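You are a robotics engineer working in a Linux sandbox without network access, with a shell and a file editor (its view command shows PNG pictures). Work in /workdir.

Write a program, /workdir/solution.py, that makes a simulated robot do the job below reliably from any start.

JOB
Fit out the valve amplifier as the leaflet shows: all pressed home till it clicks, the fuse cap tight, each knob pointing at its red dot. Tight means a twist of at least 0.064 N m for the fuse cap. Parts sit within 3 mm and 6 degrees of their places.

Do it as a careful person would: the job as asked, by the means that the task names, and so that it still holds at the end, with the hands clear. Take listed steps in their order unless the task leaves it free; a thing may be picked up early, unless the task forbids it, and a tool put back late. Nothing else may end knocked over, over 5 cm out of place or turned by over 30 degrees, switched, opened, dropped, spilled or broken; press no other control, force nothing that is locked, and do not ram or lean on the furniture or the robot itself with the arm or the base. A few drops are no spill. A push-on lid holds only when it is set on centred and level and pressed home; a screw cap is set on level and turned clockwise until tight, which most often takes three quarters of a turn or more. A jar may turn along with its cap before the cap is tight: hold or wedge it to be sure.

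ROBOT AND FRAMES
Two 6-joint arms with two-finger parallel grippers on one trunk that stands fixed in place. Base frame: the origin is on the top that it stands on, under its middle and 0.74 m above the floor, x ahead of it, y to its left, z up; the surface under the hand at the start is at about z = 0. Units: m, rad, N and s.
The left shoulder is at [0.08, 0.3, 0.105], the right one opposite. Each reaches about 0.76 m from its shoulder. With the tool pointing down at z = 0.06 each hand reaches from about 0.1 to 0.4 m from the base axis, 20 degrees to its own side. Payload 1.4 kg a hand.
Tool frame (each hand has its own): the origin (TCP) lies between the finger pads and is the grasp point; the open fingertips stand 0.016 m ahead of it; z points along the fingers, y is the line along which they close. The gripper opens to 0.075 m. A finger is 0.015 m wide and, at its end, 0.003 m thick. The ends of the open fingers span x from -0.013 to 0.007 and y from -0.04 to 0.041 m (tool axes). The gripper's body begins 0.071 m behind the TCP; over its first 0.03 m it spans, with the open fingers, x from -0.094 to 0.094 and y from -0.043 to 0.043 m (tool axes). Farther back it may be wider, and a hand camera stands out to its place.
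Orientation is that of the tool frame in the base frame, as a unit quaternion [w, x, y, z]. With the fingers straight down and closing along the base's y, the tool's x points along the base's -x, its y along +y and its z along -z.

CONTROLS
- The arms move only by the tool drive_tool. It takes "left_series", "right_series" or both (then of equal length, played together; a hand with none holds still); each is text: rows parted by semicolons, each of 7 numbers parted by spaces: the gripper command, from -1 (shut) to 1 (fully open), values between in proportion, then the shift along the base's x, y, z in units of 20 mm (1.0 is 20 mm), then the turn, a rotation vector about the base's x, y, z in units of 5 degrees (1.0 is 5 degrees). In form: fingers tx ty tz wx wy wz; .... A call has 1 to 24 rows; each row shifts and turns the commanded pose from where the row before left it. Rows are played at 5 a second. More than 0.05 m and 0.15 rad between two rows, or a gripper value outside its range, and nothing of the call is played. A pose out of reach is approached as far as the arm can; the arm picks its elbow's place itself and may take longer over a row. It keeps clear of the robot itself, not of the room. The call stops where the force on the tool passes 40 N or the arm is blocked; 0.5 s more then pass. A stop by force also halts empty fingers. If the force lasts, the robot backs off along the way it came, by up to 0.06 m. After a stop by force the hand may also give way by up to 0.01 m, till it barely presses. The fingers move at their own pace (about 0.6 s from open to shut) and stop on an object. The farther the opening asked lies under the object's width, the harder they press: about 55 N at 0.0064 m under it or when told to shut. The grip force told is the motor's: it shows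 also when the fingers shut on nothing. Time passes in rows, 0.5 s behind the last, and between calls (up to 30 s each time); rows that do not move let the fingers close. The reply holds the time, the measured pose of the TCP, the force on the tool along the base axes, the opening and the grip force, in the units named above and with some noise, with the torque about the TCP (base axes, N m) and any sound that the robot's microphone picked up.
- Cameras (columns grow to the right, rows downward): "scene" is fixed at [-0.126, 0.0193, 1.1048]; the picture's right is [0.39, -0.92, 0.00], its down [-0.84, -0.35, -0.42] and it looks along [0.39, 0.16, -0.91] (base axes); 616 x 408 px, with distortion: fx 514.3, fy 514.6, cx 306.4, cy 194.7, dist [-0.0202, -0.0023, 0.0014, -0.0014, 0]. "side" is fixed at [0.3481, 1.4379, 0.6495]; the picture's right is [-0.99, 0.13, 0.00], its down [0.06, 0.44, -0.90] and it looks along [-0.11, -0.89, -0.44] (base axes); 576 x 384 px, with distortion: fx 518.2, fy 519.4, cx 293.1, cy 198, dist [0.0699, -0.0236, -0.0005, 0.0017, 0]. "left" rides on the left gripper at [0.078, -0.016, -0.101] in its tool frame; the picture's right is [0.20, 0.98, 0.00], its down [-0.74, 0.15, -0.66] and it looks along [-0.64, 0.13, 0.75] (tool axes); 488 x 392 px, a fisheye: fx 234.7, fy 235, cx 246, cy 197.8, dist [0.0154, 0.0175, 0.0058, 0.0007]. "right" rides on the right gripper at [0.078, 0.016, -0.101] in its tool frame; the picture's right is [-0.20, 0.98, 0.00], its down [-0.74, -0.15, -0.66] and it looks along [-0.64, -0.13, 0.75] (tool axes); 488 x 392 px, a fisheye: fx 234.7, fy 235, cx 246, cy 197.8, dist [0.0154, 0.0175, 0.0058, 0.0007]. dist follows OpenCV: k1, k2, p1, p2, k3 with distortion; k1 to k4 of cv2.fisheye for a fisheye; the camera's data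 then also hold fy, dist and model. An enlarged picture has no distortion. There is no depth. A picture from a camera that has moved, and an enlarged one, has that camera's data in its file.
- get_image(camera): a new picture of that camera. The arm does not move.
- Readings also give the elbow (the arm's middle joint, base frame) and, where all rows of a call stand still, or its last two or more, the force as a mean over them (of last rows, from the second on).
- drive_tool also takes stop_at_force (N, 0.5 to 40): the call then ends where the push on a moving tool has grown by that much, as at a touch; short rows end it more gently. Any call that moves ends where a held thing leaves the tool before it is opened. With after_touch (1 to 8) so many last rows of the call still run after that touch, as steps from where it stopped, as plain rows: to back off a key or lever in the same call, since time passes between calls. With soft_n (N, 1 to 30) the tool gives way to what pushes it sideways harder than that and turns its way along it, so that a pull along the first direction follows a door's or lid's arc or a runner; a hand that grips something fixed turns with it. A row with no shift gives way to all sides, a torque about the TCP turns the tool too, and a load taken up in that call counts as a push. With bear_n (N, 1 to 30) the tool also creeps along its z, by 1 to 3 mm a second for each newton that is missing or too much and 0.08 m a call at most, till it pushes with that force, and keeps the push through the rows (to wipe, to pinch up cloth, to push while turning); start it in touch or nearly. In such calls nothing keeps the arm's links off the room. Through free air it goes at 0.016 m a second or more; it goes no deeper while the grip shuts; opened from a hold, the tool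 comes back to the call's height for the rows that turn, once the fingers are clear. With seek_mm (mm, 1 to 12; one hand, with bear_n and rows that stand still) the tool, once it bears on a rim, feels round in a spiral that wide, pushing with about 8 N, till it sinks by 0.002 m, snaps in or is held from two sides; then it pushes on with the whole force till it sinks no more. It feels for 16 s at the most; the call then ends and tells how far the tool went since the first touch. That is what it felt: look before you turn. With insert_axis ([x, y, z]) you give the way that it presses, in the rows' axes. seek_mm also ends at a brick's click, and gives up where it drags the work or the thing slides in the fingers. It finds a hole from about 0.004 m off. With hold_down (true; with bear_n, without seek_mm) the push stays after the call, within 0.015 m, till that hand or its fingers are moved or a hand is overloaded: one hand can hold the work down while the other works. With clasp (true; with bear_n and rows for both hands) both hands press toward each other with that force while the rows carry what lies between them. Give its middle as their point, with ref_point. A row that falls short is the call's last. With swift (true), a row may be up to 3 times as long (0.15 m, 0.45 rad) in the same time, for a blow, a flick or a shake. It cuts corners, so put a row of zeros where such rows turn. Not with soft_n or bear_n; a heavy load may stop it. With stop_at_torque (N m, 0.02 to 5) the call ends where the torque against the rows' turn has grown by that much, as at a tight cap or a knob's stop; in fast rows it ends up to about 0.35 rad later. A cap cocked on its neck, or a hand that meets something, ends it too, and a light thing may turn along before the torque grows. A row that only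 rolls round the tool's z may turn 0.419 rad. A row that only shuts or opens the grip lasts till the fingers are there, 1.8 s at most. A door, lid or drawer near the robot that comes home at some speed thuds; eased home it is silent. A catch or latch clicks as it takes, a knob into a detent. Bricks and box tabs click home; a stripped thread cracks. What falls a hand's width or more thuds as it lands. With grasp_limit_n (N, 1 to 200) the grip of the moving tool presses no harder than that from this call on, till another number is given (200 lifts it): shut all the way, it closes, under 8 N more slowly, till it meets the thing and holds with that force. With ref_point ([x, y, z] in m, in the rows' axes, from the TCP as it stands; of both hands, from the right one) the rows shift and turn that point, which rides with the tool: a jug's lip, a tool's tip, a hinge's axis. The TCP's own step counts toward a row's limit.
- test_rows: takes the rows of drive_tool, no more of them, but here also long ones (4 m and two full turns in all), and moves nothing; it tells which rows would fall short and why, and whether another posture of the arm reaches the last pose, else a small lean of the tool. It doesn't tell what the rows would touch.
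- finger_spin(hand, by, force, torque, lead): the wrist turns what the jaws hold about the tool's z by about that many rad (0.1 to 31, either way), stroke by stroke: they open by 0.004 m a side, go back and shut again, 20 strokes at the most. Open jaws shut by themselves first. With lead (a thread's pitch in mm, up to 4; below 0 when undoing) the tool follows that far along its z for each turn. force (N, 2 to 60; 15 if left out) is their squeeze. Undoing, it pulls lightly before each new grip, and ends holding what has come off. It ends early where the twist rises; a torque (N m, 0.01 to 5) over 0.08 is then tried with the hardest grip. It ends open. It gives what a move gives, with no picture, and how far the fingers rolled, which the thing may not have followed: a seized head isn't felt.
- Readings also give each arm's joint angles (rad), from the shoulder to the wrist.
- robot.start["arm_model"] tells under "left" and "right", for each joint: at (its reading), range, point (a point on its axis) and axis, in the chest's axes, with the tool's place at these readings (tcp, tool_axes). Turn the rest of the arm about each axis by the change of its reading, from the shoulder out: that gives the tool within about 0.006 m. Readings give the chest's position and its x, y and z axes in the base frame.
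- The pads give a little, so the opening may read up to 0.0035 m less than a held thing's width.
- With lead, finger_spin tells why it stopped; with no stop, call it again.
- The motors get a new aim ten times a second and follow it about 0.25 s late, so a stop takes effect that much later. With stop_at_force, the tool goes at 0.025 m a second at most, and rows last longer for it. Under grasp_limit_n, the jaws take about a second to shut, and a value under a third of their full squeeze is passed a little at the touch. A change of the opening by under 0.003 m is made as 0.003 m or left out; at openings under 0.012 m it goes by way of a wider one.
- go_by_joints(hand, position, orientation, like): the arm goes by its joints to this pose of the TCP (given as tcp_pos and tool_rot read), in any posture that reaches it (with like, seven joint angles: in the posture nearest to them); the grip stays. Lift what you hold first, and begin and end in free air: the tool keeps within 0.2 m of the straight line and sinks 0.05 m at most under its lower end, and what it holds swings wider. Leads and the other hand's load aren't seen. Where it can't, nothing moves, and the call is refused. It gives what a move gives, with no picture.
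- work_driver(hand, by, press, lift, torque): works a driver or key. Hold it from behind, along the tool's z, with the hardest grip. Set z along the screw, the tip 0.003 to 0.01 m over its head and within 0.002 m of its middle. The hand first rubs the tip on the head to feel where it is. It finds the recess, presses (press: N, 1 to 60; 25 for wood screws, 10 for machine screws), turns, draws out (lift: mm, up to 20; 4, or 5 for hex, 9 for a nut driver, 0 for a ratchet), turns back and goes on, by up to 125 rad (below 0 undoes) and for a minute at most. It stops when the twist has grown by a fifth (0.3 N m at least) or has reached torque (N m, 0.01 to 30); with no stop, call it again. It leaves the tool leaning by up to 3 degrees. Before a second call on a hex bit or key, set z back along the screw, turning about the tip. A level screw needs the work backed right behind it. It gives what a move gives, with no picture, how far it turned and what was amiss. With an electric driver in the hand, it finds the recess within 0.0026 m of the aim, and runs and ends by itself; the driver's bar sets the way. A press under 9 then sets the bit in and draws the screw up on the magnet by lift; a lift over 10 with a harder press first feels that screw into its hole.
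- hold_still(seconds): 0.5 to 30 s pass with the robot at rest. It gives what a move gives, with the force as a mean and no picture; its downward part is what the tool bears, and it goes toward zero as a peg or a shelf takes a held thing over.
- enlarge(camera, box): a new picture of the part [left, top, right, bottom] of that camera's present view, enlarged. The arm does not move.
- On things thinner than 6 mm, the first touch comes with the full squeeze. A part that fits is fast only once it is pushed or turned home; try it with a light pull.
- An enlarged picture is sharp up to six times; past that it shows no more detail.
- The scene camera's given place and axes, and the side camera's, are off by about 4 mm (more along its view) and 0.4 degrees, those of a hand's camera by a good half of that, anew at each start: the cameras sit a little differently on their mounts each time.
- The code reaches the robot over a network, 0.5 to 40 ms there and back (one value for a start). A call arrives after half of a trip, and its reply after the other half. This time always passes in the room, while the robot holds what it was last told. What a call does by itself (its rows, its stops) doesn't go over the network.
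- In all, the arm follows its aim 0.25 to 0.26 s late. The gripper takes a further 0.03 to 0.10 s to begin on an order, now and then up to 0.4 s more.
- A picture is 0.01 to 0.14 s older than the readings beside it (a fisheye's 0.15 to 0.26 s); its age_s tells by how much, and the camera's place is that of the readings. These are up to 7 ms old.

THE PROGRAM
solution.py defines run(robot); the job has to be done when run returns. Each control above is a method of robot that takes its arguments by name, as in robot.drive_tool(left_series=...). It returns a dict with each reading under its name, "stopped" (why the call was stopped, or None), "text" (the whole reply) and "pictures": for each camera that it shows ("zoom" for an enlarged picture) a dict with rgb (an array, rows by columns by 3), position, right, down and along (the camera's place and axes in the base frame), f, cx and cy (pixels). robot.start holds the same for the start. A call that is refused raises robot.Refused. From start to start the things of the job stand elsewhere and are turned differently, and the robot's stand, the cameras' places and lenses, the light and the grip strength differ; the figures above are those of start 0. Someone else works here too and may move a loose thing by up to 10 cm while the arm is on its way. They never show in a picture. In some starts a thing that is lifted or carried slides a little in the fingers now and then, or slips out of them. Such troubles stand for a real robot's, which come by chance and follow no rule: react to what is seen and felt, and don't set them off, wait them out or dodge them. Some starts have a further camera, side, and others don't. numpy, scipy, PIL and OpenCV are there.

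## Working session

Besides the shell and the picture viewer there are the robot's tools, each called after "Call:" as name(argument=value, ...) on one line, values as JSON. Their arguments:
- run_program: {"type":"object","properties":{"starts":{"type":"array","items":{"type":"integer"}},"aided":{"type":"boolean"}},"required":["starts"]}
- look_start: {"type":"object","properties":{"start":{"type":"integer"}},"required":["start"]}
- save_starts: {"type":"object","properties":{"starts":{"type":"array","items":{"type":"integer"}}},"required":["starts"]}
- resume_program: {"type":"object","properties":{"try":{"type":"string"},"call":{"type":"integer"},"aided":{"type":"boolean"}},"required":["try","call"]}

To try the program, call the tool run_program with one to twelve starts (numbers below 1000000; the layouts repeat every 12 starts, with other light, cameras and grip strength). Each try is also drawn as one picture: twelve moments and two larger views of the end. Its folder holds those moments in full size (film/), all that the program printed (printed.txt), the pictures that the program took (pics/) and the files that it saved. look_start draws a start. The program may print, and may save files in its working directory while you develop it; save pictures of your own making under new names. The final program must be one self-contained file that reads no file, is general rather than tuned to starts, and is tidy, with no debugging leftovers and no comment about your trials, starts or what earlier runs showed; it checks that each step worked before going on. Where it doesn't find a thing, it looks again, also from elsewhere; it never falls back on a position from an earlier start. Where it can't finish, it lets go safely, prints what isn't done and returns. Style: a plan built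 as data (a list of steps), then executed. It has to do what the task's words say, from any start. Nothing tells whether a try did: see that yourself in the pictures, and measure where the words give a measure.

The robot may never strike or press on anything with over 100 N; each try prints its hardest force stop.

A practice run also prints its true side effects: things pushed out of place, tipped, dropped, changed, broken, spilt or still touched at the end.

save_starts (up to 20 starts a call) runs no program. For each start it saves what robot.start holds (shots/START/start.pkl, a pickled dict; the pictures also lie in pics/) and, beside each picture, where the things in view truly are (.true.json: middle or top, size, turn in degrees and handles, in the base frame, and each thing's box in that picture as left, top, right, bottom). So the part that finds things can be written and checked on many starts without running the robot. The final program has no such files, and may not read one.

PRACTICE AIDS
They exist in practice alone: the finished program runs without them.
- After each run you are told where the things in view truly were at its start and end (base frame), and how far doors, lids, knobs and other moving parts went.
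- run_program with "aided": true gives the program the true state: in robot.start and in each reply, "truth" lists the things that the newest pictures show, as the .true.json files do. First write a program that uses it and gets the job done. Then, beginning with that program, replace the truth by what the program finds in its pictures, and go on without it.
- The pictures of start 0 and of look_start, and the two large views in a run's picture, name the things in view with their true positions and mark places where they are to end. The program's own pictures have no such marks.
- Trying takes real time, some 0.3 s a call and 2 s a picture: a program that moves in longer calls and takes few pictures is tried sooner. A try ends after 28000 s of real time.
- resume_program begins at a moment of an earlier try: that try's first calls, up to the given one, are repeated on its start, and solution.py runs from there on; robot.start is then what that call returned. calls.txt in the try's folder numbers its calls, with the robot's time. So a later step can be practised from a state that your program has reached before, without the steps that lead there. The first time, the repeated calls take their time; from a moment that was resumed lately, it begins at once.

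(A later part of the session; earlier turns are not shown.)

Call:
run_program(starts=[2], aided=true)

```text
start 2: the program crashed; ended at 524 s after 601 calls; force stops 2, the hardest at 117 N; side effects: none; picture: runs/011_start2/film.png
truly, at the start (base frame, m): valve amplifier chassis middle [0.302, 0.084, 0.057], turned -99.0 degrees; ceramic fuse middle [0.241, -0.215, 0.024], turned -96.0 degrees; output valve middle [0.185, 0.385, 0.052], turned -90.0 degrees; output valve middle [0.305, 0.385, 0.052], turned -90.0 degrees; rectifier valve middle [0.245, 0.315, 0.056], turned -90.0 degrees; preamp valve middle [0.18, 0.315, 0.042], turned -90.0 degrees; valve shield middle [0.308, -0.164, 0.052], turned -96.0 degrees; preamp valve middle [0.31, 0.315, 0.042], turned -90.0 degrees; valve shield middle [0.297, -0.279, 0.052], turned -96.0 degrees; pointer knob middle [0.185, -0.151, 0.029], turned -96.0 degrees; pointer knob middle [0.179, -0.209, 0.029], turned -96.0 degrees; pointer knob middle [0.173, -0.267, 0.029], turned -96.0 degrees; fuse cap middle [0.235, -0.273, 0.033], turned -96.0 degrees; pilot lens middle [0.247, -0.158, 0.029], turned -96.0 degrees; valve block middle [0.245, 0.35, 0.01], turned -90.0 degrees; red band t-shirt middle [0.377, -0.473, 0.037], its own corners (two of the hem, then the upper outer ends) [[0.436, -0.447, 0.001], [0.386, -0.494, 0.001], [0.272, -0.461, 0.006], [0.351, -0.432, 0.001]], the middle of its top edge [0.365, -0.459, 0.076], 16% lying open
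truly, at the end (base frame, m): valve amplifier chassis middle [0.302, 0.084, 0.057], turned -99.0 degrees; ceramic fuse middle [0.241, -0.215, 0.024], turned -96.0 degrees; output valve middle [0.185, 0.385, 0.052], turned -90.0 degrees; output valve middle [0.349, 0.077, 0.1], turned -145.0 degrees; rectifier valve middle [0.341, 0.019, 0.105], turned 144.0 degrees; preamp valve middle [0.29, 0.218, 0.092], turned -26.0 degrees; valve shield middle [0.289, 0.218, 0.092], turned -89.0 degrees; preamp valve middle [0.301, 0.168, 0.09], turned 79.0 degrees; valve shield middle [0.301, 0.167, 0.09], turned -99.0 degrees; pointer knob middle [0.185, -0.151, 0.029], turned -96.0 degrees; pointer knob middle [0.179, -0.209, 0.029], turned -96.0 degrees; pointer knob middle [0.173, -0.267, 0.029], turned -96.0 degrees; fuse cap middle [0.235, -0.273, 0.033], turned -96.0 degrees; pilot lens middle [0.23, -0.041, 0.068], turned 3.0 degrees; amplifier parts board middle [0.241, -0.215, 0.01], turned -96.0 degrees; red band t-shirt middle [0.377, -0.473, 0.037], its own corners (two of the hem, then the upper outer ends) [[0.436, -0.447, 0.001], [0.386, -0.494, 0.001], [0.272, -0.461, 0.006], [0.351, -0.432, 0.001]], the middle of its top edge [0.365, -0.459, 0.076], 16% lying open
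.1 -0.1  0. ] [ 0.1 -0.  -0. ] 0.1s
   !589 drive_tool None ['left hand out of reach, approached as far as the arm can: row 1 (row 1: the arm would meet the other arm; short by 0.011 m and 0.017 rad)', 'stops so far: 2, the hardest at 117 N']
   !590 drive_tool None ['left hand out of reach, approached as far as the arm can: row 1 (row 1: the arm would meet the other arm; short by 0.011 m and 0.017 rad)', 'stops so far: 2, the hardest at 117 N']
   !591 drive_tool None ['left hand out of reach, approached as far as the arm can: row 1 (row 1: the arm would meet the other arm; short by 0.011 m and 0.017 rad)', 'stops so far: 2, the hardest at 117 N']
   !592 drive_tool None ['left hand out of reach, approached as far as the arm can: row 1 (row 1: the arm would meet the other arm; short by 0.011 m and 0.017 rad)', 'stops so far: 2, the hardest at 117 N']
   !593 drive_tool None ['stops so far: 2, the hardest at 117 N']
     fit#144 sight call 595 share 0.66 n 1301 step [ 0.1 -0.1  0.1] [ 0. -0. -0.] 0.1s
   !596 drive_tool None ['left hand out of reach, approached as far as the arm can: row 1 (row 1: the arm would meet the other arm; short by 0.011 m and 0.017 rad)', 'stops so far: 2, the hardest at 117 N']
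   !597 drive_tool None ['left hand out of reach, approached as far as the arm can: row 1 (row 1: the arm would meet the other arm; short by 0.011 m and 0.017 rad)', 'stops so far: 2, the hardest at 117 N']
   !598 drive_tool None ['left hand out of reach, approached as far as the arm can: row 1 (row 1: the arm would meet the other arm; short by 0.011 m and 0.017 rad)', 'stops so far: 2, the hardest at 117 N']
   !599 drive_tool None ['left hand out of reach, approached as far as the arm can: row 1 (row 1: the arm would meet the other arm; short by 0.011 m and 0.017 rad)', 'stops so far: 2, the hardest at 117 N']
   !600 drive_tool None ['stops so far: 2, the hardest at 117 N']
   !601 drive_tool None ['stops so far: 2, the hardest at 117 N']
Traceback (most recent call last):
  File "solution.py", line 1150, in run
    job.take(way); show(job,arm,'lifted'); print('   in hand',tw(way.grasp@part.pose))
    ~~~~~~~~^^^^^
  File "solution.py", line 1041, in take
    raise Failure("the fingers missed it")
<run_path>.Failure: the fingers missed it
```

```bash
cd /workdir && sed "s/, 'stops so far[^]]*\]/]/" runs/011_start2/printed.txt | grep -v "None \['stops so far" | cut -c1-330 | head -230
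```

```text
     fit#0 find_mount call 9 share 0.73 n 280 step [-1.8 -3.4  0.1] [ 0.  -0.2 -0. ] 0.1s
     fit#1 find_mount call 13 share 0.62 n 280 step [-0.  -0.  -0.1] [ 0.1 -0.   0. ] 0.1s
left mount [ 1.3  3.2 -0.4]
     fit#2 find_mount call 17 share 0.69 n 280 step [ 0.2 -3.2  3.6] [-0.1  0.1  0.1] 0.1s
     fit#3 find_mount call 21 share 0.75 n 208 step [-0.1 -0.1  0.1] [-0.1 -0.  -0. ] 0.1s
right mount [ 0.   3.5 -3.6]
== second output valve left 0.99 lean 20.0 call 21
     fit#4 sight call 25 share 0.55 n 1192 step [ 0.2 -2.9 -2.2] [-1.8  1.1  0.6] 0.3s
     fit#5 sight call 32 share 0.54 n 1289 step [-0.8 -0.1  0. ] [0.  0.1 0. ] 0.2s
     fit#6 sight call 39 share 0.55 n 1290 step [-0.3 -0.4  0.2] [-0.1 -0.   0.1] 0.2s
     fit#7 sight call 46 share 0.53 n 1236 step [-0.   0.4 -0. ] [ 0.   0.1 -0.2] 0.3s
  lifted: call 53 tool [304.7 384.9 121.7] F [-0.04, 0.19, -0.7] Tq [-0.02, -0.04, 0.0] w 0.0284 ff 28.2
   in hand [-0.2  0.3  0.3] [-0.1  0.1 -0. ]
     fit#8 sight call 57 share 0.63 n 1206 step [-0.5 -1.3  1.5] [ 0.2 -0.2  0.3] 0.4s
     fit#9 see_held call 57 share 0.52 n 614 step [ 0.3 -0.   0.1] [ 0.4 -0.6  0. ] 0.2s
     fit#10 sight call 64 share 0.64 n 1238 step [-0.5  0.5 -0.2] [0.1 0.  0.1] 0.3s
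     fit#11 see_held call 64 share 0.50 n 614 step [ 0.1 -0.1 -0. ] [-0. -0. -0.] 0.1s
     fit#12 sight call 69 share 0.63 n 1200 step [ 0.2 -0.1  0.4] [-0.1 -0.  -0.1] 0.1s
     fit#13 see_held call 69 share 0.49 n 614 step [-0.  -0.  -0.1] [-0.1 -0.  -0. ] 0.1s
   in hand [0.2 0.1 0.4] [ 0.2 -0.5 -0. ]
  hover: call 74 tool [347.9  77.9 121.7] F [-0.3, -0.23, -0.84] Tq [-0.02, -0.01, 0.0] w 0.0284 ff 28.4
     fit#14 sight call 77 share 0.63 n 1180 step [ 0.1  0.  -0.2] [0.1 0.1 0.1] 0.2s
     fit#15 see_held call 77 share 0.49 n 614 step [-0.  0. -0.] [ 0.  0. -0.] 0.1s
    part vs seat [-0.4 -0.2 13.1] tilt [-0.   0.1] yaw -45
     truth output valve [ -0.4  47.5 113. ] tilt 0 yaw -45 [0.07, 0.156]
  bear 8: call 79 tool [347.7  77.7 115.4] F [-0.52, 0.09, 5.73] Tq [0.04, 0.05, -0.08] w 0.0284 ff 28.1
     fit#16 sight call 82 share 0.63 n 1136 step [ 0.2  0.  -0.6] [ 0.  0. -0.] 0.1s
     fit#17 see_held call 82 share 0.49 n 614 step [ 0.  -0.1  0. ] [-0.1 -0.1 -0. ] 0.1s
    part vs seat [0.1 0.  7.3] tilt [-0.5 -0.6] yaw -45
     truth output valve [ -0.4  47.5 107. ] tilt 1 yaw -45 [0.064, 0.15]
  bear 18: call 84 tool [346.9  78.7 113.2] F [-2.95, 1.47, 14.25] Tq [0.05, 0.16, 0.03] w 0.0284 ff 28.3
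     fit#18 sight call 87 share 0.63 n 1133 step [-0.   0.1 -0.4] [-0.  0.  0.] 0.3s
     fit#19 see_held call 87 share 0.49 n 614 step [-0. -0.  0.] [-0.1 -0.  -0. ] 0.1s
    part vs seat [-0.1 -0.1  4.9] tilt [-1.3 -1.9] yaw -45
     truth output valve [ -1.3  46.4 105. ] tilt 2 yaw -45 [0.061, 0.149]
   !88 drive_tool None ['heard: snap']
  bear 30: call 89 tool [348.4  77.6 104.2] F [-6.56, 3.59, 23.56] Tq [0.32, 0.13, 0.08] w 0.0286 ff 29.1
     fit#20 sight call 92 share 0.59 n 1147 step [-0.2 -0.7 -3.8] [-0.5  0.3 -0.1] 0.2s
     fit#21 see_held call 92 share 0.44 n 662 step [ 1.  -2.8  0.3] [-4.3 -1.5 -0. ] 0.1s
    part vs seat [ 0.2  0.9 -0.1] tilt [-0.6 -0.3] yaw -46
     truth output valve [ -0.6  48.5 100. ] tilt 0 yaw -46 [0.058, 0.143]
   !93 drive_tool stopped in row 1 (left hand): the force on the tool passed its limit at 103 N (the readings are from after the stop); the commanded pose is now the measured one ['stops so far: 1, the hardest at 103 N', 'stopped in row 1 (left hand): the force on the tool passed its limit at 103 N (the readings are from after t
     fit#22 sight call 98 share 0.55 n 1802 step [0.9 0.1 3.2] [ 0.2 -0.2  0. ] 0.3s
     truth output valve [ -0.4  47.5 100. ] tilt 0 yaw -46 [0.058, 0.143]
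== rectifier valve left 1.53 lean 20.0 call 98
     fit#23 sight call 102 share 0.55 n 2375 step [-0.9  0.2 -0. ] [ 0.2  0.2 -0. ] 0.4s
     fit#24 sight call 107 share 0.55 n 2370 step [-0.4 -0.1  0.2] [ 0.  0. -0.] 0.1s
     fit#25 sight call 113 share 0.55 n 2348 step [ 0.2 -0.  -0.1] [ 0.  -0.1  0.1] 0.2s
     fit#26 sight call 120 share 0.55 n 1996 step [-0.1 -0.2  0.3] [ 0.1  0.1 -0. ] 0.3s
  lifted: call 126 tool [246.1 316.2 130.1] F [-0.21, 0.02, -0.67] Tq [0.02, -0.05, 0.01] w 0.0356 ff 27.5
   in hand [ 0.4 -0.4  0.1] [-0.3 -0.   0.3]
     fit#27 sight call 131 share 0.59 n 1286 step [-0.6 -0.4  0.8] [0.  0.2 0.1] 0.3s
     fit#28 see_held call 131 share 0.50 n 726 step [-0.7 -1.6  0.6] [-0.9  1.3 -0. ] 0.1s
     fit#29 sight call 136 share 0.59 n 1230 step [0.2 0.  0. ] [-0.1 -0.  -0. ] 0.3s
     fit#30 see_held call 136 share 0.50 n 726 step [0. 0. 0.] [ 0.  0. -0.] 0.1s
     fit#31 sight call 143 share 0.58 n 1251 step [ 0.2 -0.4  0.2] [ 0.  0. -0.] 0.3s
     fit#32 see_held call 143 share 0.48 n 726 step [-0.  -0.1 -0. ] [-0.1  0.  -0. ] 0.1s
   in hand [-0.3 -2.1  0.8] [-1.3  1.4  0.3]
  hover: call 148 tool [339.7  19.2 126.8] F [0.17, -0.14, -0.4] Tq [0.03, -0.02, -0.01] w 0.0356 ff 27.0
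     fit#33 sight call 151 share 0.59 n 1255 step [ 0.4 -0.2  0. ] [ 0.  -0.1 -0. ] 0.3s
     fit#34 see_held call 151 share 0.47 n 724 step [-0.1  0.2 -0.1] [ 0.  -0.1 -0. ] 0.1s
    part vs seat [-0.4  0.1 12.3] tilt [ 0.1 -0.1] yaw -119
     truth rectifier valve [ 55.1  48.2 116. ] tilt 1 yaw -118 [0.069, 0.162]
  bear 8: call 153 tool [339.6  19.2 120.1] F [0.37, -0.42, 4.62] Tq [0.06, 0.02, -0.03] w 0.0356 ff 26.9
     fit#35 sight call 156 share 0.59 n 1260 step [ 0.   0.2 -0.6] [-0.1  0.   0. ] 0.3s
     fit#36 see_held call 156 share 0.44 n 726 step [ 0.2 -0.1  0.1] [-0.  -0.1 -0. ] 0.1s
    part vs seat [ 0.2 -0.   6.5] tilt [-0.5 -0.6] yaw -119
     truth rectifier valve [ 56.3  47.4 110. ] tilt 1 yaw -117 [0.064, 0.157]
  bear 18: call 158 tool [339.2  15.  117.8] F [-1.46, 1.39, 12.28] Tq [0.06, 0.07, 0.02] w 0.0356 ff 26.8
     fit#37 sight call 161 share 0.58 n 1261 step [-0.4  0.1 -0.3] [-0.   0.2 -0.1] 0.3s
     fit#38 see_held call 161 share 0.45 n 754 step [ 4.1 -3.9  0.5] [-4.9 -5.2 -0. ] 0.1s
    part vs seat [1.4 0.2 4.3] tilt [ 3.6 -0.3] yaw -119
     truth rectifier valve [ 59.2  47.9 108. ] tilt 4 yaw -117 [0.06, 0.156]
  bear 30: call 163 tool [338.5  12.6 114.9] F [-4.14, 4.72, 22.69] Tq [0.04, 0.18, 0.06] w 0.0356 ff 27.0
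     fit#39 sight call 166 share 0.57 n 1225 step [-0.3 -0.4 -2. ] [-0.2  0.4 -0.2] 0.3s
     fit#40 see_held call 166 share 0.48 n 752 step [ 3.1 -2.9  0.5] [-3.3 -3.6 -0. ] 0.1s
    part vs seat [1.7 0.3 3.8] tilt [ 5.5 -0.3] yaw -118
     truth rectifier valve [ 61.2  48.2 107. ] tilt 7 yaw -117 [0.059, 0.156]
   !167 drive_tool None ['heard: snap']
     fit#41 sight call 172 share 0.43 n 2158 step [0.9 0.  1.8] [ 0.3 -0.4 -0.1] 0.4s
     truth rectifier valve [ 59.1  48.8 105. ] tilt 4 yaw -117 [0.057, 0.153]
== preamp valve V1 left 1.79 lean 10.0 call 172
     fit#42 sight call 176 share 0.52 n 1595 step [-0.3 -0.6  0.5] [0.  0.2 0.1] 0.3s
     fit#43 sight call 183 share 0.52 n 1594 step [-0.1 -0.   0.2] [ 0.  0. -0.] 0.3s
     fit#44 sight call 190 share 0.53 n 1592 step [ 0.3 -0.2 -0.1] [-0.1  0.  -0.2] 0.3s
     fit#45 sight call 197 share 0.53 n 1542 step [0.7 0.  0.6] [ 0.1  0.  -0.2] 0.3s
  lifted: call 206 tool [178.8 316.5  97.4] F [-0.31, -0.05, -0.38] Tq [-0.01, 0.0, -0.02] w 0.0196 ff 25.8
   in hand [ 0.5  0.3 -0.1] [ 0.2 -0.1 -0.3]
     fit#46 sight call 210 share 0.60 n 1514 step [-0.6  0.   0.9] [ 0.1 -0.4 -0. ] 0.4s
     fit#47 see_held call 210 share 0.44 n 486 step [ 0.2  0.2 -0.3] [ 0.1 -0.2 -0. ] 0.2s
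     fit#48 sight call 217 share 0.60 n 1453 step [-0.1  0.1  0.4] [ 0.1 -0.1 -0. ] 0.3s
     fit#49 see_held call 217 share 0.44 n 486 step [-0.1 -0.   0. ] [-0.   0.1 -0. ] 0.2s
     fit#50 sight call 222 share 0.59 n 1371 step [-1.   0.3 -0.3] [-0.1  0.1  0.1] 0.1s
     fit#51 see_held call 222 share 0.43 n 484 step [-0.1  0.   0.1] [ 0.1  0.  -0. ] 0.2s
   in hand [ 0.4  0.4 -0.3] [ 0.3 -0.1 -0.3]
  hover: call 227 tool [287.6 219.6 103.9] F [0.25, -0.33, 0.12] Tq [0.01, -0.03, 0.01] w 0.0196 ff 26.2
     fit#52 sight call 230 share 0.60 n 1341 step [0.3 0.  0.5] [ 0.  -0.1 -0. ] 0.3s
     fit#53 see_held call 230 share 0.43 n 484 step [-0. -0.  0.] [ 0.  0. -0.] 0.2s
    part vs seat [-0.8 -0.1  9.1] tilt [0.4 0. ] yaw 75
     truth preamp valve [-133.1  -35.3   98. ] tilt 0 yaw 74 [0.07, 0.127]
  bear 8: call 232 tool [287.1 219.6 100.1] F [-0.1, -0.4, 7.32] Tq [0.04, 0.01, 0.01] w 0.0196 ff 25.9
     fit#54 sight call 235 share 0.60 n 1314 step [-0.3  0.1 -0.2] [0.1 0.  0.1] 0.1s
     fit#55 see_held call 235 share 0.43 n 486 step [-0.  -0.1  0. ] [-0.1 -0.1 -0. ] 0.2s
    part vs seat [ 0.  -0.2  5.8] tilt [-0.2 -0.7] yaw 74
     truth preamp valve [-132.   -36.1   95. ] tilt 1 yaw 74 [0.066, 0.124]
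   !236 drive_tool None ['heard: snap']
  bear 18: call 237 tool [287.  219.4  94.2] F [-0.5, 0.14, 15.63] Tq [0.1, 0.08, 0.03] w 0.0196 ff 25.7
     fit#56 sight call 240 share 0.59 n 1276 step [ 0.1 -0.2 -0.6] [-0.1  0.  -0. ] 0.1s
     fit#57 see_held call 240 share 0.46 n 486 step [0.  0.1 0.1] [ 0.   0.4 -0. ] 0.2s
    part vs seat [-0.1  0.1  0.3] tilt [-0.3 -0.9] yaw 74
     truth preamp valve [-132.   -36.1   90. ] tilt 1 yaw 74 [0.061, 0.118]
  bear 30: call 242 tool [286.9 219.8  91.1] F [-3.38, 1.01, 26.84] Tq [0.21, 0.12, 0.05] w 0.0196 ff 27.1
     fit#58 sight call 245 share 0.59 n 1339 step [-0.3 -1.  -3.9] [-0.7  0.2 -0. ] 0.1s
     fit#59 see_held call 245 share 0.45 n 488 step [-0.9 -0.2  0.3] [-0.5  2.6 -0. ] 0.2s
    part vs seat [-0.2  0.4 -0. ] tilt [-0.5 -0.2] yaw 74
     truth preamp valve [-132.1  -35.1   90. ] tilt 1 yaw 73 [0.061, 0.118]
     fit#60 sight call 251 share 0.53 n 2062 step [-0.3  0.7  3.6] [ 0.4 -0.5 -0.1] 0.4s
     truth preamp valve [-132.1  -35.1   90. ] tilt 1 yaw 73 [0.061, 0.118]
== preamp valve V2 left 2.2 lean 10.0 call 251
     fit#61 sight call 255 share 0.48 n 1273 step [ 1.1 -1.6  0.1] [-0.3 -0.2  0. ] 0.2s
     fit#62 sight call 259 share 0.48 n 1262 step [ 0.4 -0.1  0.3] [ 0.   0.  -0.2] 0.1s
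     fit#63 sight call 264 share 0.50 n 1251 step [ 0.1 -0.3  0.1] [-0.  -0.1  0. ] 0.1s
     fit#64 sight call 271 share 0.53 n 1155 step [-0.4 -0.2 -0. ] [-0.   0.   0.2] 0.2s
  lifted: call 277 tool [310.6 316.5  98.4] F [0.32, 0.16, -0.31] Tq [0.02, 0.01, 0.02] w 0.0196 ff 28.5
   in hand [ 0.5 -0.5 -1. ] [-0.1  0.1  0.2]
     fit#65 sight call 282 share 0.49 n 1686 step [-0.2  0.4  1. ] [ 0.3 -0.   0.1] 0.4s
     fit#66 see_held call 282 share 0.39 n 422 step [ 0.1 -0.1  0.2] [ 0.2 -0.  -0. ] 0.2s
     fit#67 sight call 287 share 0.47 n 1672 step [ 0.7 -0.3  0.4] [ 0.1 -0.1 -0.1] 0.2s
     fit#68 see_held call 287 share 0.38 n 422 step [ 0.1 -0.   0.1] [-0.  0. -0.] 0.2s
     fit#69 sight call 294 share 0.47 n 1681 step [-0.1  0.  -0.2] [0.1 0.1 0. ] 0.2s
     fit#70 see_held call 294 share 0.39 n 426 step [ 0.  -0.   0.1] [-0.  0. -0.] 0.2s
   in hand [ 0.6 -0.7 -0.6] [0.  0.2 0.2]
  hover: call 298 tool [300.6 166.2 104.9] F [0.23, 0.1, -0.04] Tq [-0.01, 0.07, 0.01] w 0.0196 ff 28.4
     fit#71 sight call 301 share 0.48 n 1673 step [-0.1 -0.1  0.2] [ 0.  -0.   0.1] 0.2s
     fit#72 see_held call 301 share 0.37 n 424 step [0. 0. 0.] [ 0.1 -0.1 -0. ] 0.2s
    part vs seat [-0.3  0.5  9.8] tilt [0.2 0.1] yaw 180
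     truth preamp valve [-132.1  -35.1   90. ] tilt 1 yaw 73 [0.061, 0.118]
     truth preamp valve [-81.8 -14.   99. ] tilt 0 yaw -180 [0.071, 0.128]
  bear 8: call 303 tool [300.2 166.3 100.5] F [-1.89, -0.93, 7.0] Tq [-0.01, 0.07, -0.02] w 0.0196 ff 28.4
     fit#73 sight call 306 share 0.48 n 1685 step [-0.6  0.5 -0.1] [ 0.  -0.   0.1] 0.2s
     fit#74 see_held call 306 share 0.39 n 426 step [0.  0.  0.1] [ 0.1  0.  -0. ] 0.2s
    part vs seat [ 0.1 -0.1  5.8] tilt [ 0.5 -0.6] yaw 180
     truth preamp valve [-132.1  -35.1   90. ] tilt 1 yaw 73 [0.061, 0.118]
     truth preamp valve [-81.7 -15.   95. ] tilt 1 yaw 179 [0.066, 0.124]
   !307 drive_tool None ['heard: snap']
  bear 18: call 308 tool [300.  166.   94.5] F [-4.31, -1.75, 14.43] Tq [-0.01, 0.22, 0.0] w 0.0196 ff 28.2
     fit#75 sight call 311 share 0.49 n 1626 step [ 0.   0.3 -0.5] [-0.  -0.   0.2] 0.2s
     fit#76 see_held call 311 share 0.38 n 430 step [-0.5  0.6 -0. ] [ 1.4  1.  -0. ] 0.2s
    part vs seat [ 0.1 -0.   0.2] tilt [-0.1 -0.3] yaw 179
     truth preamp valve [-132.1  -35.1   90. ] tilt 1 yaw 73 [0.061, 0.118]
     truth preamp valve [-81.8 -14.   90. ] tilt 0 yaw 179 [0.061, 0.118]
  bear 30: call 313 tool [299.3 166.2  91.5] F [-9.98, -3.49, 26.41] Tq [0.13, 0.37, 0.06] w 0.0198 ff 28.9
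     fit#77 sight call 316 share 0.50 n 1643 step [ 0.2 -1.2 -4.1] [-0.6  0.3 -0. ] 0.2s
     fit#78 see_held call 316 share 0.34 n 440 step [-0.5  0.8  0.2] [ 2.   1.2 -0. ] 0.2s
    part vs seat [-0.   0.   0.2] tilt [-1.2 -0.5] yaw 179
     truth preamp valve [-132.1  -35.1   90. ] tilt 1 yaw 73 [0.061, 0.118]
     truth preamp valve [-82.8 -14.1  90. ] tilt 1 yaw 178 [0.061, 0.119]
   !317 drive_tool stopped in row 1 (left hand): the force on the tool passed its limit at 117 N (the readings are from after the stop); the commanded pose is now the measured one ['stops so far: 2, the hardest at 117 N', 'stopped in row 1 (left hand): the force on the tool passed its limit at 117 N (the readings are from after 
     fit#79 sight call 322 share 0.44 n 2404 step [-0.   0.9  3.4] [ 0.6 -0.3 -0. ] 0.6s
     truth preamp valve [-132.1  -35.1   90. ] tilt 1 yaw 73 [0.061, 0.118]
     truth preamp valve [-82.8 -14.1  90. ] tilt 1 yaw 178 [0.061, 0.119]
== shield over V1 left 2.81 lean 30.0 call 322
     fit#80 sight call 327 share 0.64 n 1086 step [ 1.4 -1.5  0.1] [-0.2 -0.4 -0.2] 0.3s
     fit#81 sight call 334 share 0.65 n 1108 step [ 0.5 -0.   0.1] [ 0.  -0.1  0.1] 0.3s
     fit#82 sight call 341 share 0.63 n 1079 step [ 0.7 -1.8  0.2] [-0.1  0.  -0.2] 0.3s
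     fit#83 sight call 348 share 0.67 n 984 step [ 0.7 -1.3 -0.1] [ 0.1 -0.1 -0.2] 0.3s
  lifted: call 354 tool [ 306.1 -165.8  111.1] F [-0.54, 1.09, -0.46] Tq [-0.03, 0.01, -0.03] w 0.026 ff 28.2
   in hand [0.9 0.9 1.5] [ 0.4 -0.2  0.3]
     fit#84 sight call 358 share 0.44 n 2708 step [-0.   0.4  0.9] [ 0.2 -0.2 -0.1] 0.5s
     fit#85 see_held call 358 share 0.50 n 202 step [1.2 1.1 0.6] [-3.7  0.9  0. ] 0.1s
     fit#86 sight call 364 share 0.43 n 2823 step [-0.1 -0.1  0.3] [ 0.  -0.1 -0.1] 0.2s
     fit#87 see_held call 364 share 0.49 n 202 step [-0.  -0.2  0. ] [-0.2  0.1  0. ] 0.1s
     fit#88 sight call 371 share 0.45 n 2722 step [ 0.  -0.1 -0. ] [-0.1 -0.  -0. ] 0.3s
     fit#89 see_held call 371 share 0.48 n 204 step [-0.1  0.   0.1] [0.  0.5 0. ] 0.1s
   in hand [1.9 1.9 2.1] [-3.4  1.3  0.2]
  hover: call 374 tool [286.  222.6 150.2] F [0.28, -0.05, -0.08] Tq [-0.02, 0.0, -0.05] w 0.026 ff 27.8
     fit#90 sight call 377 share 0.44 n 2697 step [-0.  -0.5 -0. ] [-0.1 -0.  -0. ] 0.3s
     fit#91 see_held call 377 share 0.51 n 200 step [-0.2  0.2  0. ] [ 1.2  1.4 -0. ] 0.1s
    part vs seat [-0.1  0.8 63. ] tilt [ 1.4 -1. ] yaw 0
     truth valve amplifier chassis [ 0.  0. 57.] tilt 0 yaw 0 [0.0, 0.114]
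     truth output valve [ -0.4  47.5 100. ] tilt 0 yaw -46 [0.058, 0.143]
     truth rectifier valve [ 58.1  48.7 105. ] tilt 4 yaw -117 [0.057, 0.153]
     truth preamp valve [-132.1  -35.1   90. ] tilt 1 yaw 73 [0.061, 0.118]
     truth valve shield [-133.8  -37.4  154. ] tilt 4 yaw 0 [0.121, 0.187]
     truth preamp valve [-82.8 -14.1  90. ] tilt 1 yaw 178 [0.061, 0.119]
  slid: call 379 tool [287.  222.1 102.1] F [0.28, 0.04, 0.39] Tq [0.03, 0.02, 0.03] w 0.026 ff 28.1
     fit#92 sight call 382 share 0.49 n 1567 step [ 0.4 -0.5  0.4] [ 0.   0.1 -0.1] 0.5s
     fit#93 see_held call 382 share 0.44 n 204 step [ 0.5  0.1 -0.2] [ 0.5 -0.   0. ] 0.1s
    part vs seat [ 0.3  2.1 14. ] tilt [ 1.1 -1.7] yaw 0
     truth valve amplifier chassis [ 0.  0. 57.] tilt 0 yaw 0 [0.0, 0.114]
     truth output valve [ -0.4  47.5 100. ] tilt 0 yaw -46 [0.058, 0.143]
     truth rectifier valve [ 58.1  48.7 105. ] tilt 4 yaw -117 [0.057, 0.153]
     truth preamp valve [-132.1  -35.1   90. ] tilt 1 yaw 73 [0.061, 0.118]
     truth valve shield [-134.   -36.4  106. ] tilt 4 yaw 0 [0.072, 0.139]
     truth preamp valve [-82.8 -14.1  90. ] tilt 1 yaw 178 [0.061, 0.119]
  bear 8: call 384 tool [287.8 222.3  96.6] F [-1.73, 1.0, 7.28] Tq [0.1, 0.13, -0.02] w 0.026 ff 28.5
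     fit#94 sight call 387 share 0.50 n 1449 step [-0.  -0.1 -0.1] [ 0.1  0.  -0.2] 0.2s
     fit#95 see_held call 387 share 0.44 n 200 step [-0.2 -0.1  0.2] [-0.2 -0.1  0. ] 0.1s
    part vs seat [0.4 2.6 9.4] tilt [ 0.9 -2.3] yaw 0
     truth valve amplifier chassis [ 0.  0. 57.] tilt 0 yaw 0 [0.0, 0.114]
     truth output valve [ -0.4  47.5 100. ] tilt 0 yaw -46 [0.058, 0.143]
     truth rectifier valve [ 58.1  48.7 105. ] tilt 3 yaw -117 [0.057, 0.153]
     truth preamp valve [-132.   -36.1   90. ] tilt 1 yaw 73 [0.061, 0.118]
     truth valve shield [-133.   -36.2  101. ] tilt 5 yaw 0 [0.068, 0.134]
     truth preamp valve [-82.8 -14.1  90. ] tilt 1 yaw 178 [0.061, 0.119]
  bear 18: call 389 tool [288.8 220.1  92.6] F [-5.02, 3.92, 15.67] Tq [-0.04, 0.23, -0.03] w 0.0262 ff 28.3
     fit#96 sight call 392 share 0.46 n 1606 step [ 0.1 -1.1 -3.2] [-0.4  0.1 -0.1] 0.2s
     fit#97 see_held call 392 share 0.32 n 220 step [-1.3 -1.3  1.6] [ 2.1 -0.2 -0. ] 0.1s
    part vs seat [1.4 4.1 9.7] tilt [-0.5 -5.9] yaw 1
     truth valve amplifier chassis [ 0.  0. 57.] tilt 0 yaw 0 [0.0, 0.114]
     truth output valve [ -0.4  47.5 100. ] tilt 0 yaw -46 [0.058, 0.143]
     truth rectifier valve [ 58.1  48.7 105. ] tilt 3 yaw -117 [0.057, 0.153]
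     truth preamp valve [-132.1  -35.1   90. ] tilt 1 yaw 73 [0.061, 0.118]
     truth valve shield [-131.3  -34.   100. ] tilt 1 yaw 1 [0.068, 0.133]
     truth preamp valve [-82.8 -14.1  90. ] tilt 1 yaw 178 [0.061, 0.119]
  bear 30: call 394 tool [298.2 209.   70.9] F [-7.8, 4.38, 22.44] Tq [-0.01, 0.29, -0.05] w 0.0249 ff 27.3
     fit#98 sight call 397 share 0.38 n 1845 step [-1.3 -0.6 -2.1] [-0.3  0.4  0.1] 0.4s
     fit#99 see_held call 397 share 0.17 n 190 step [0.6 1.7 0.7] [-1.2  0.9 -0. ] 0.1s
    part vs seat [ 14.4  18.  -12.3] tilt [-3.2 -7.4] yaw 0
     truth valve amplifier chassis [ 0.  0. 57.] tilt 0 yaw 0 [0.0, 0.114]
     truth output valve [ -0.4  47.5 100. ] tilt 0 yaw -46 [0.058, 0.143]
     truth rectifier valve [ 58.1  48.7 105. ] tilt 3 yaw -117 [0.057, 0.153]
     truth preamp valve [-128.8  -30.5   91. ] tilt 12 yaw 73 [0.061, 0.122]
     truth valve shield [-127.1  -28.2  100. ] tilt 12 yaw -3 [0.064, 0.135]
     truth preamp valve [-82.8 -14.1  90. ] tilt 1 yaw 178 [0.061, 0.119]
     fit#100 sight call 403 share 0.44 n 1673 step [0.3 0.8 3.4] [ 0.5 -0.4  0.1] 0.5s
     truth valve amplifier chassis [ 0.  0. 57.] tilt 0 yaw 0 [0.0, 0.114]
     truth output valve [ -0.4  47.5 100. ] tilt 0 yaw -46 [0.058, 0.143]
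     truth rectifier valve [ 58.1  48.7 105. ] tilt 3 yaw -117 [0.057, 0.152]
     truth preamp valve [-129.6  -31.7   91. ] tilt 9 yaw 73 [0.061, 0.122]
```

View /workdir/runs/011_start2/film.png

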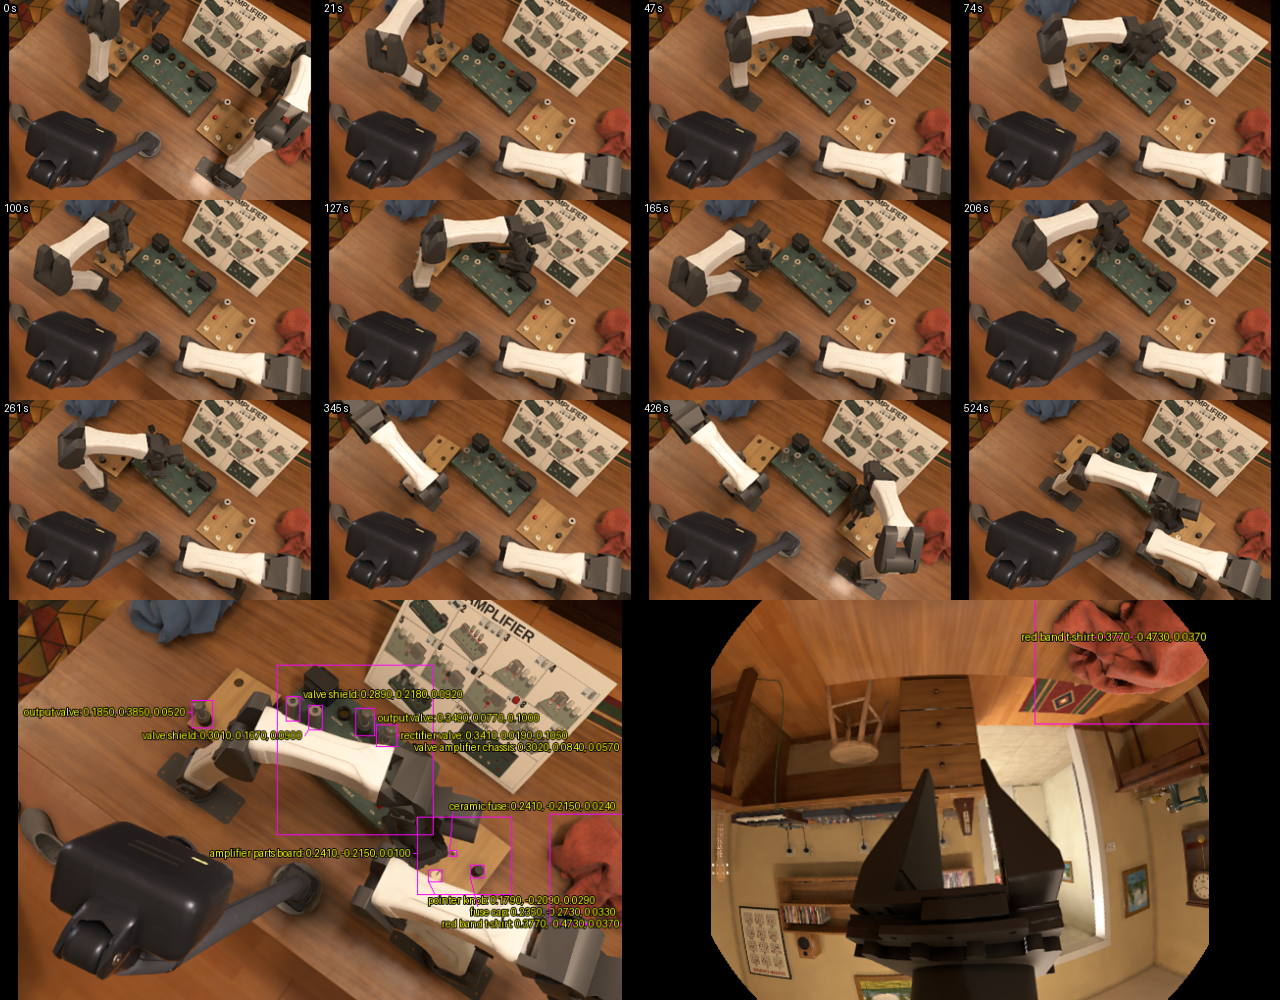

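```bash
cd /workdir && sed "s/, 'stops so far[^]]*\]/]/" runs/011_start2/printed.txt | grep -v "None \['stops so far" | cut -c1-230 | tail -n +231 | grep -v "truth valve amp\|truth output\|truth rect\|sight\|see_held" | head -70; cat runs/011_start2/calls.txt | sed -n 74,98p | tr '\n' ';'
```

```text
     truth valve shield [-130.5  -32.8   92. ] tilt 7 yaw 9 [0.058, 0.127]
     truth preamp valve [-82.8 -14.1  90. ] tilt 1 yaw 178 [0.061, 0.119]
== shield over V2 right 4.6 lean 30.0 call 403
  lifted: call 436 tool [ 296.2 -278.6  109.5] F [-0.23, -0.15, -0.32] Tq [-0.04, -0.01, 0.01] w 0.0262 ff 27.1
   in hand [ 0.3 -0.1  0.2] [-0.1  0.1 -0.1]
   in hand [-0.2  0.1  0.4] [ 0.2  0.2 -0.1]
  hover: call 460 tool [303.2 167.6 151. ] F [-0.37, -0.59, -0.5] Tq [0.02, 0.01, 0.04] w 0.0262 ff 26.6
    part vs seat [ 0.5  0.9 61.6] tilt [-0.3  0. ] yaw 0
     truth preamp valve [-129.6  -31.7   91. ] tilt 9 yaw 73 [0.061, 0.122]
     truth valve shield [-130.5  -32.8   92. ] tilt 7 yaw 9 [0.058, 0.127]
     truth preamp valve [-82.8 -14.1  90. ] tilt 1 yaw 178 [0.061, 0.119]
     truth valve shield [-82. -13. 152.] tilt 0 yaw 0 [0.12, 0.184]
  slid: call 465 tool [302.8 166.8  99.8] F [0.69, 0.72, 0.01] Tq [-0.01, 0.01, 0.0] w 0.0262 ff 26.2
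    part vs seat [ 0.1  0.6 10.7] tilt [-0.6  0.3] yaw 0
     truth preamp valve [-129.6  -31.7   91. ] tilt 9 yaw 73 [0.061, 0.122]
     truth valve shield [-130.5  -32.8   92. ] tilt 7 yaw 9 [0.058, 0.127]
     truth preamp valve [-82.8 -14.1  90. ] tilt 1 yaw 178 [0.061, 0.119]
     truth valve shield [-81.8 -14.  101. ] tilt 1 yaw 0 [0.069, 0.133]
  bear 8: call 470 tool [303.6 167.7  89.3] F [-0.21, -0.19, 3.72] Tq [-0.05, 0.01, -0.01] w 0.0262 ff 26.3
    part vs seat [-0.6  0.3  1. ] tilt [0.4 0.2] yaw 0
     truth preamp valve [-129.6  -31.7   91. ] tilt 9 yaw 73 [0.061, 0.122]
     truth valve shield [-130.5  -32.8   92. ] tilt 7 yaw 10 [0.058, 0.126]
     truth preamp valve [-82.8 -14.1  90. ] tilt 1 yaw 178 [0.061, 0.119]
     truth valve shield [-81.8 -14.   91. ] tilt 0 yaw 0 [0.059, 0.123]
  bear 18: call 475 tool [302.9 168.4  87.8] F [-2.41, -4.01, 11.28] Tq [-0.13, 0.08, -0.02] w 0.0262 ff 25.9
    part vs seat [-0.9  0.4  0.9] tilt [0.  0.2] yaw 0
     truth preamp valve [-129.5  -32.7   91. ] tilt 8 yaw 73 [0.061, 0.122]
     truth valve shield [-130.5  -32.8   92. ] tilt 6 yaw 10 [0.058, 0.126]
     truth preamp valve [-82.8 -14.1  90. ] tilt 1 yaw 178 [0.061, 0.118]
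     truth valve shield [-82.8 -14.1  91. ] tilt 0 yaw 0 [0.059, 0.123]
   !479 drive_tool None ['heard: snap']
  bear 30: call 480 tool [303.9 170.8  84. ] F [-5.17, -9.93, 19.95] Tq [-0.13, 0.0, -0.07] w 0.026 ff 26.4
    part vs seat [-1.7  0.7 -2.1] tilt [ 3.5 -1.6] yaw 0
     truth preamp valve [-129.5  -32.7   91. ] tilt 8 yaw 73 [0.061, 0.122]
     truth valve shield [-130.5  -32.8   92. ] tilt 6 yaw 10 [0.058, 0.126]
     truth preamp valve [-82.8 -14.1  90. ] tilt 2 yaw 178 [0.061, 0.119]
     truth valve shield [-84.  -13.3  91. ] tilt 3 yaw 0 [0.058, 0.124]
     truth preamp valve [-130.5  -32.8   92. ] tilt 7 yaw 73 [0.062, 0.121]
     truth valve shield [-130.5  -32.8   92. ] tilt 5 yaw 11 [0.058, 0.126]
     truth preamp valve [-82.8 -14.1  90. ] tilt 2 yaw 178 [0.061, 0.119]
     truth valve shield [-81.8 -14.   90. ] tilt 0 yaw 0 [0.058, 0.122]
== pilot lens right 6.78 lean 0.0 call 489
  lifted: call 520 tool [ 245.3 -157.3   63.8] F [0.17, -0.1, -0.34] Tq [0.01, -0.02, -0.01] w 0.0167 ff 26.0
   in hand [ 0.1 -0.2  0.1] [-0.2 -0.1 -0.2]
   in hand [ 0.1 -0.8  0.1] [-1.2 -0.3 -0.2]
  hover: call 543 tool [230.  -38.8  88.2] F [0.08, 0.31, -0.08] Tq [0.04, 0.0, -0.01] w 0.0167 ff 25.7
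    part vs seat [-0.6  0.3 11. ] tilt [-0.1 -0.1] yaw 105
     truth pilot lens [133.7 -51.7  78. ] tilt 1 yaw 105 [0.07, 0.087]
  bear 8: call 548 tool [230.1 -39.3  85.8] F [-0.42, 0.74, 6.39] Tq [-0.05, 0.0, 0.0] w 0.0167 ff 25.9
    part vs seat [-0.8  0.4  9.4] tilt [ 0.5 -0.5] yaw 105
     truth pilot lens [133.7 -51.7  77. ] tilt 1 yaw 105 [0.068, 0.085]
   !552 drive_tool None ['heard: snap']
  bear 18: call 553 tool [229.8 -40.3  75.3] F [-1.42, -0.06, 12.84] Tq [-0.12, 0.09, -0.01] w 0.0167 ff 26.1
    part vs seat [-0.1  0.  -0.6] tilt [ 0.5 -1.4] yaw 105
     truth pilot lens [134.7 -51.6  68. ] tilt 0 yaw 102 [0.059, 0.076]
  bear 30: call 558 tool [229.4 -41.1  73. ] F [-2.71, 0.35, 26.81] Tq [-0.44, 0.35, -0.01] w 0.0169 ff 27.0
    part vs seat [-0.9 -0.  -1.8] tilt [ 1.1 -2.7] yaw 105
     truth pilot lens [135.7 -51.4  68. ] tilt 1 yaw 102 [0.059, 0.076]
     truth pilot lens [134.7 -51.6  68. ] tilt 0 yaw 102 [0.059, 0.076]
== volume knob left 4.38 lean 10.0 call 567
   !571 drive_tool None ['left hand out of reach, approached as far as the arm can: row 16 (row 16: the arm would meet the other arm; short by 0.005 m and 0.017 rad)']
   !575 drive_tool None ['left hand out of reach, approached as far as the arm can: row 3 (row 3: the arm would meet the other arm; short by 0.008 m and 0.017 rad)']
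   !576 drive_tool None ['left hand out of reach, approached as far as the arm can: row 1 (row 1: the arm would meet the other arm; short by 0.011 m and 0.017 rad)']
   !577 drive_tool None ['left hand out of reach, approached as far as the arm can: row 1 (row 1: the arm would meet the other arm; short by 0.011 m and 0.017 rad)']
   !578 drive_tool None ['left hand out of reach, approached as far as the arm can: row 1 (row 1: the arm would meet the other arm; short by 0.011 m and 0.017 rad)']
   !582 drive_tool None ['left hand out of reach, approached as far as the arm can: row 1 (row 1: the arm would meet the other arm; short by 0.012 m and 0.017 rad)']
   !583 drive_tool None ['left hand out of reach, approached as far as the arm can: row 1 (row 1: the arm would meet the other arm; short by 0.013 m and 0.017 rad)']
   !584 drive_tool None ['left hand out of reach, approached as far as the arm can: row 1 (row 1: the arm would meet the other arm; short by 0.012 m and 0.017 rad)']
   !585 drive_tool None ['left hand out of reach, approached as far as the arm can: row 1 (row 1: the arm would meet the other arm; short by 0.012 m and 0.017 rad)']
   !589 drive_tool None ['left hand out of reach, approached as far as the arm can: row 1 (row 1: the arm would meet the other arm; short by 0.011 m and 0.017 rad)']
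74 59.7 s drive_tool;75 60.4 s drive_tool;76 60.5 s get_image;77 60.5 s enlarge;78 63.0 s drive_tool;79 64.2 s drive_tool;80 64.9 s drive_tool;81 65.0 s get_image;82 65.0 s enlarge;83 67.4 s drive_tool;84 68.6 s drive_tool;85 69.3 s drive_tool;86 69.3 s get_image;87 69.4 s enlarge;88 72.0 s drive_tool;89 73.1 s drive_tool;90 73.9 s drive_tool;91 73.9 s get_image;92 73.9 s enlarge;93 75.2 s drive_tool;94 76.0 s drive_tool;95 77.7 s drive_tool;96 78.5 s drive_tool;97 78.5 s get_image;98 78.5 s enlarge;
```

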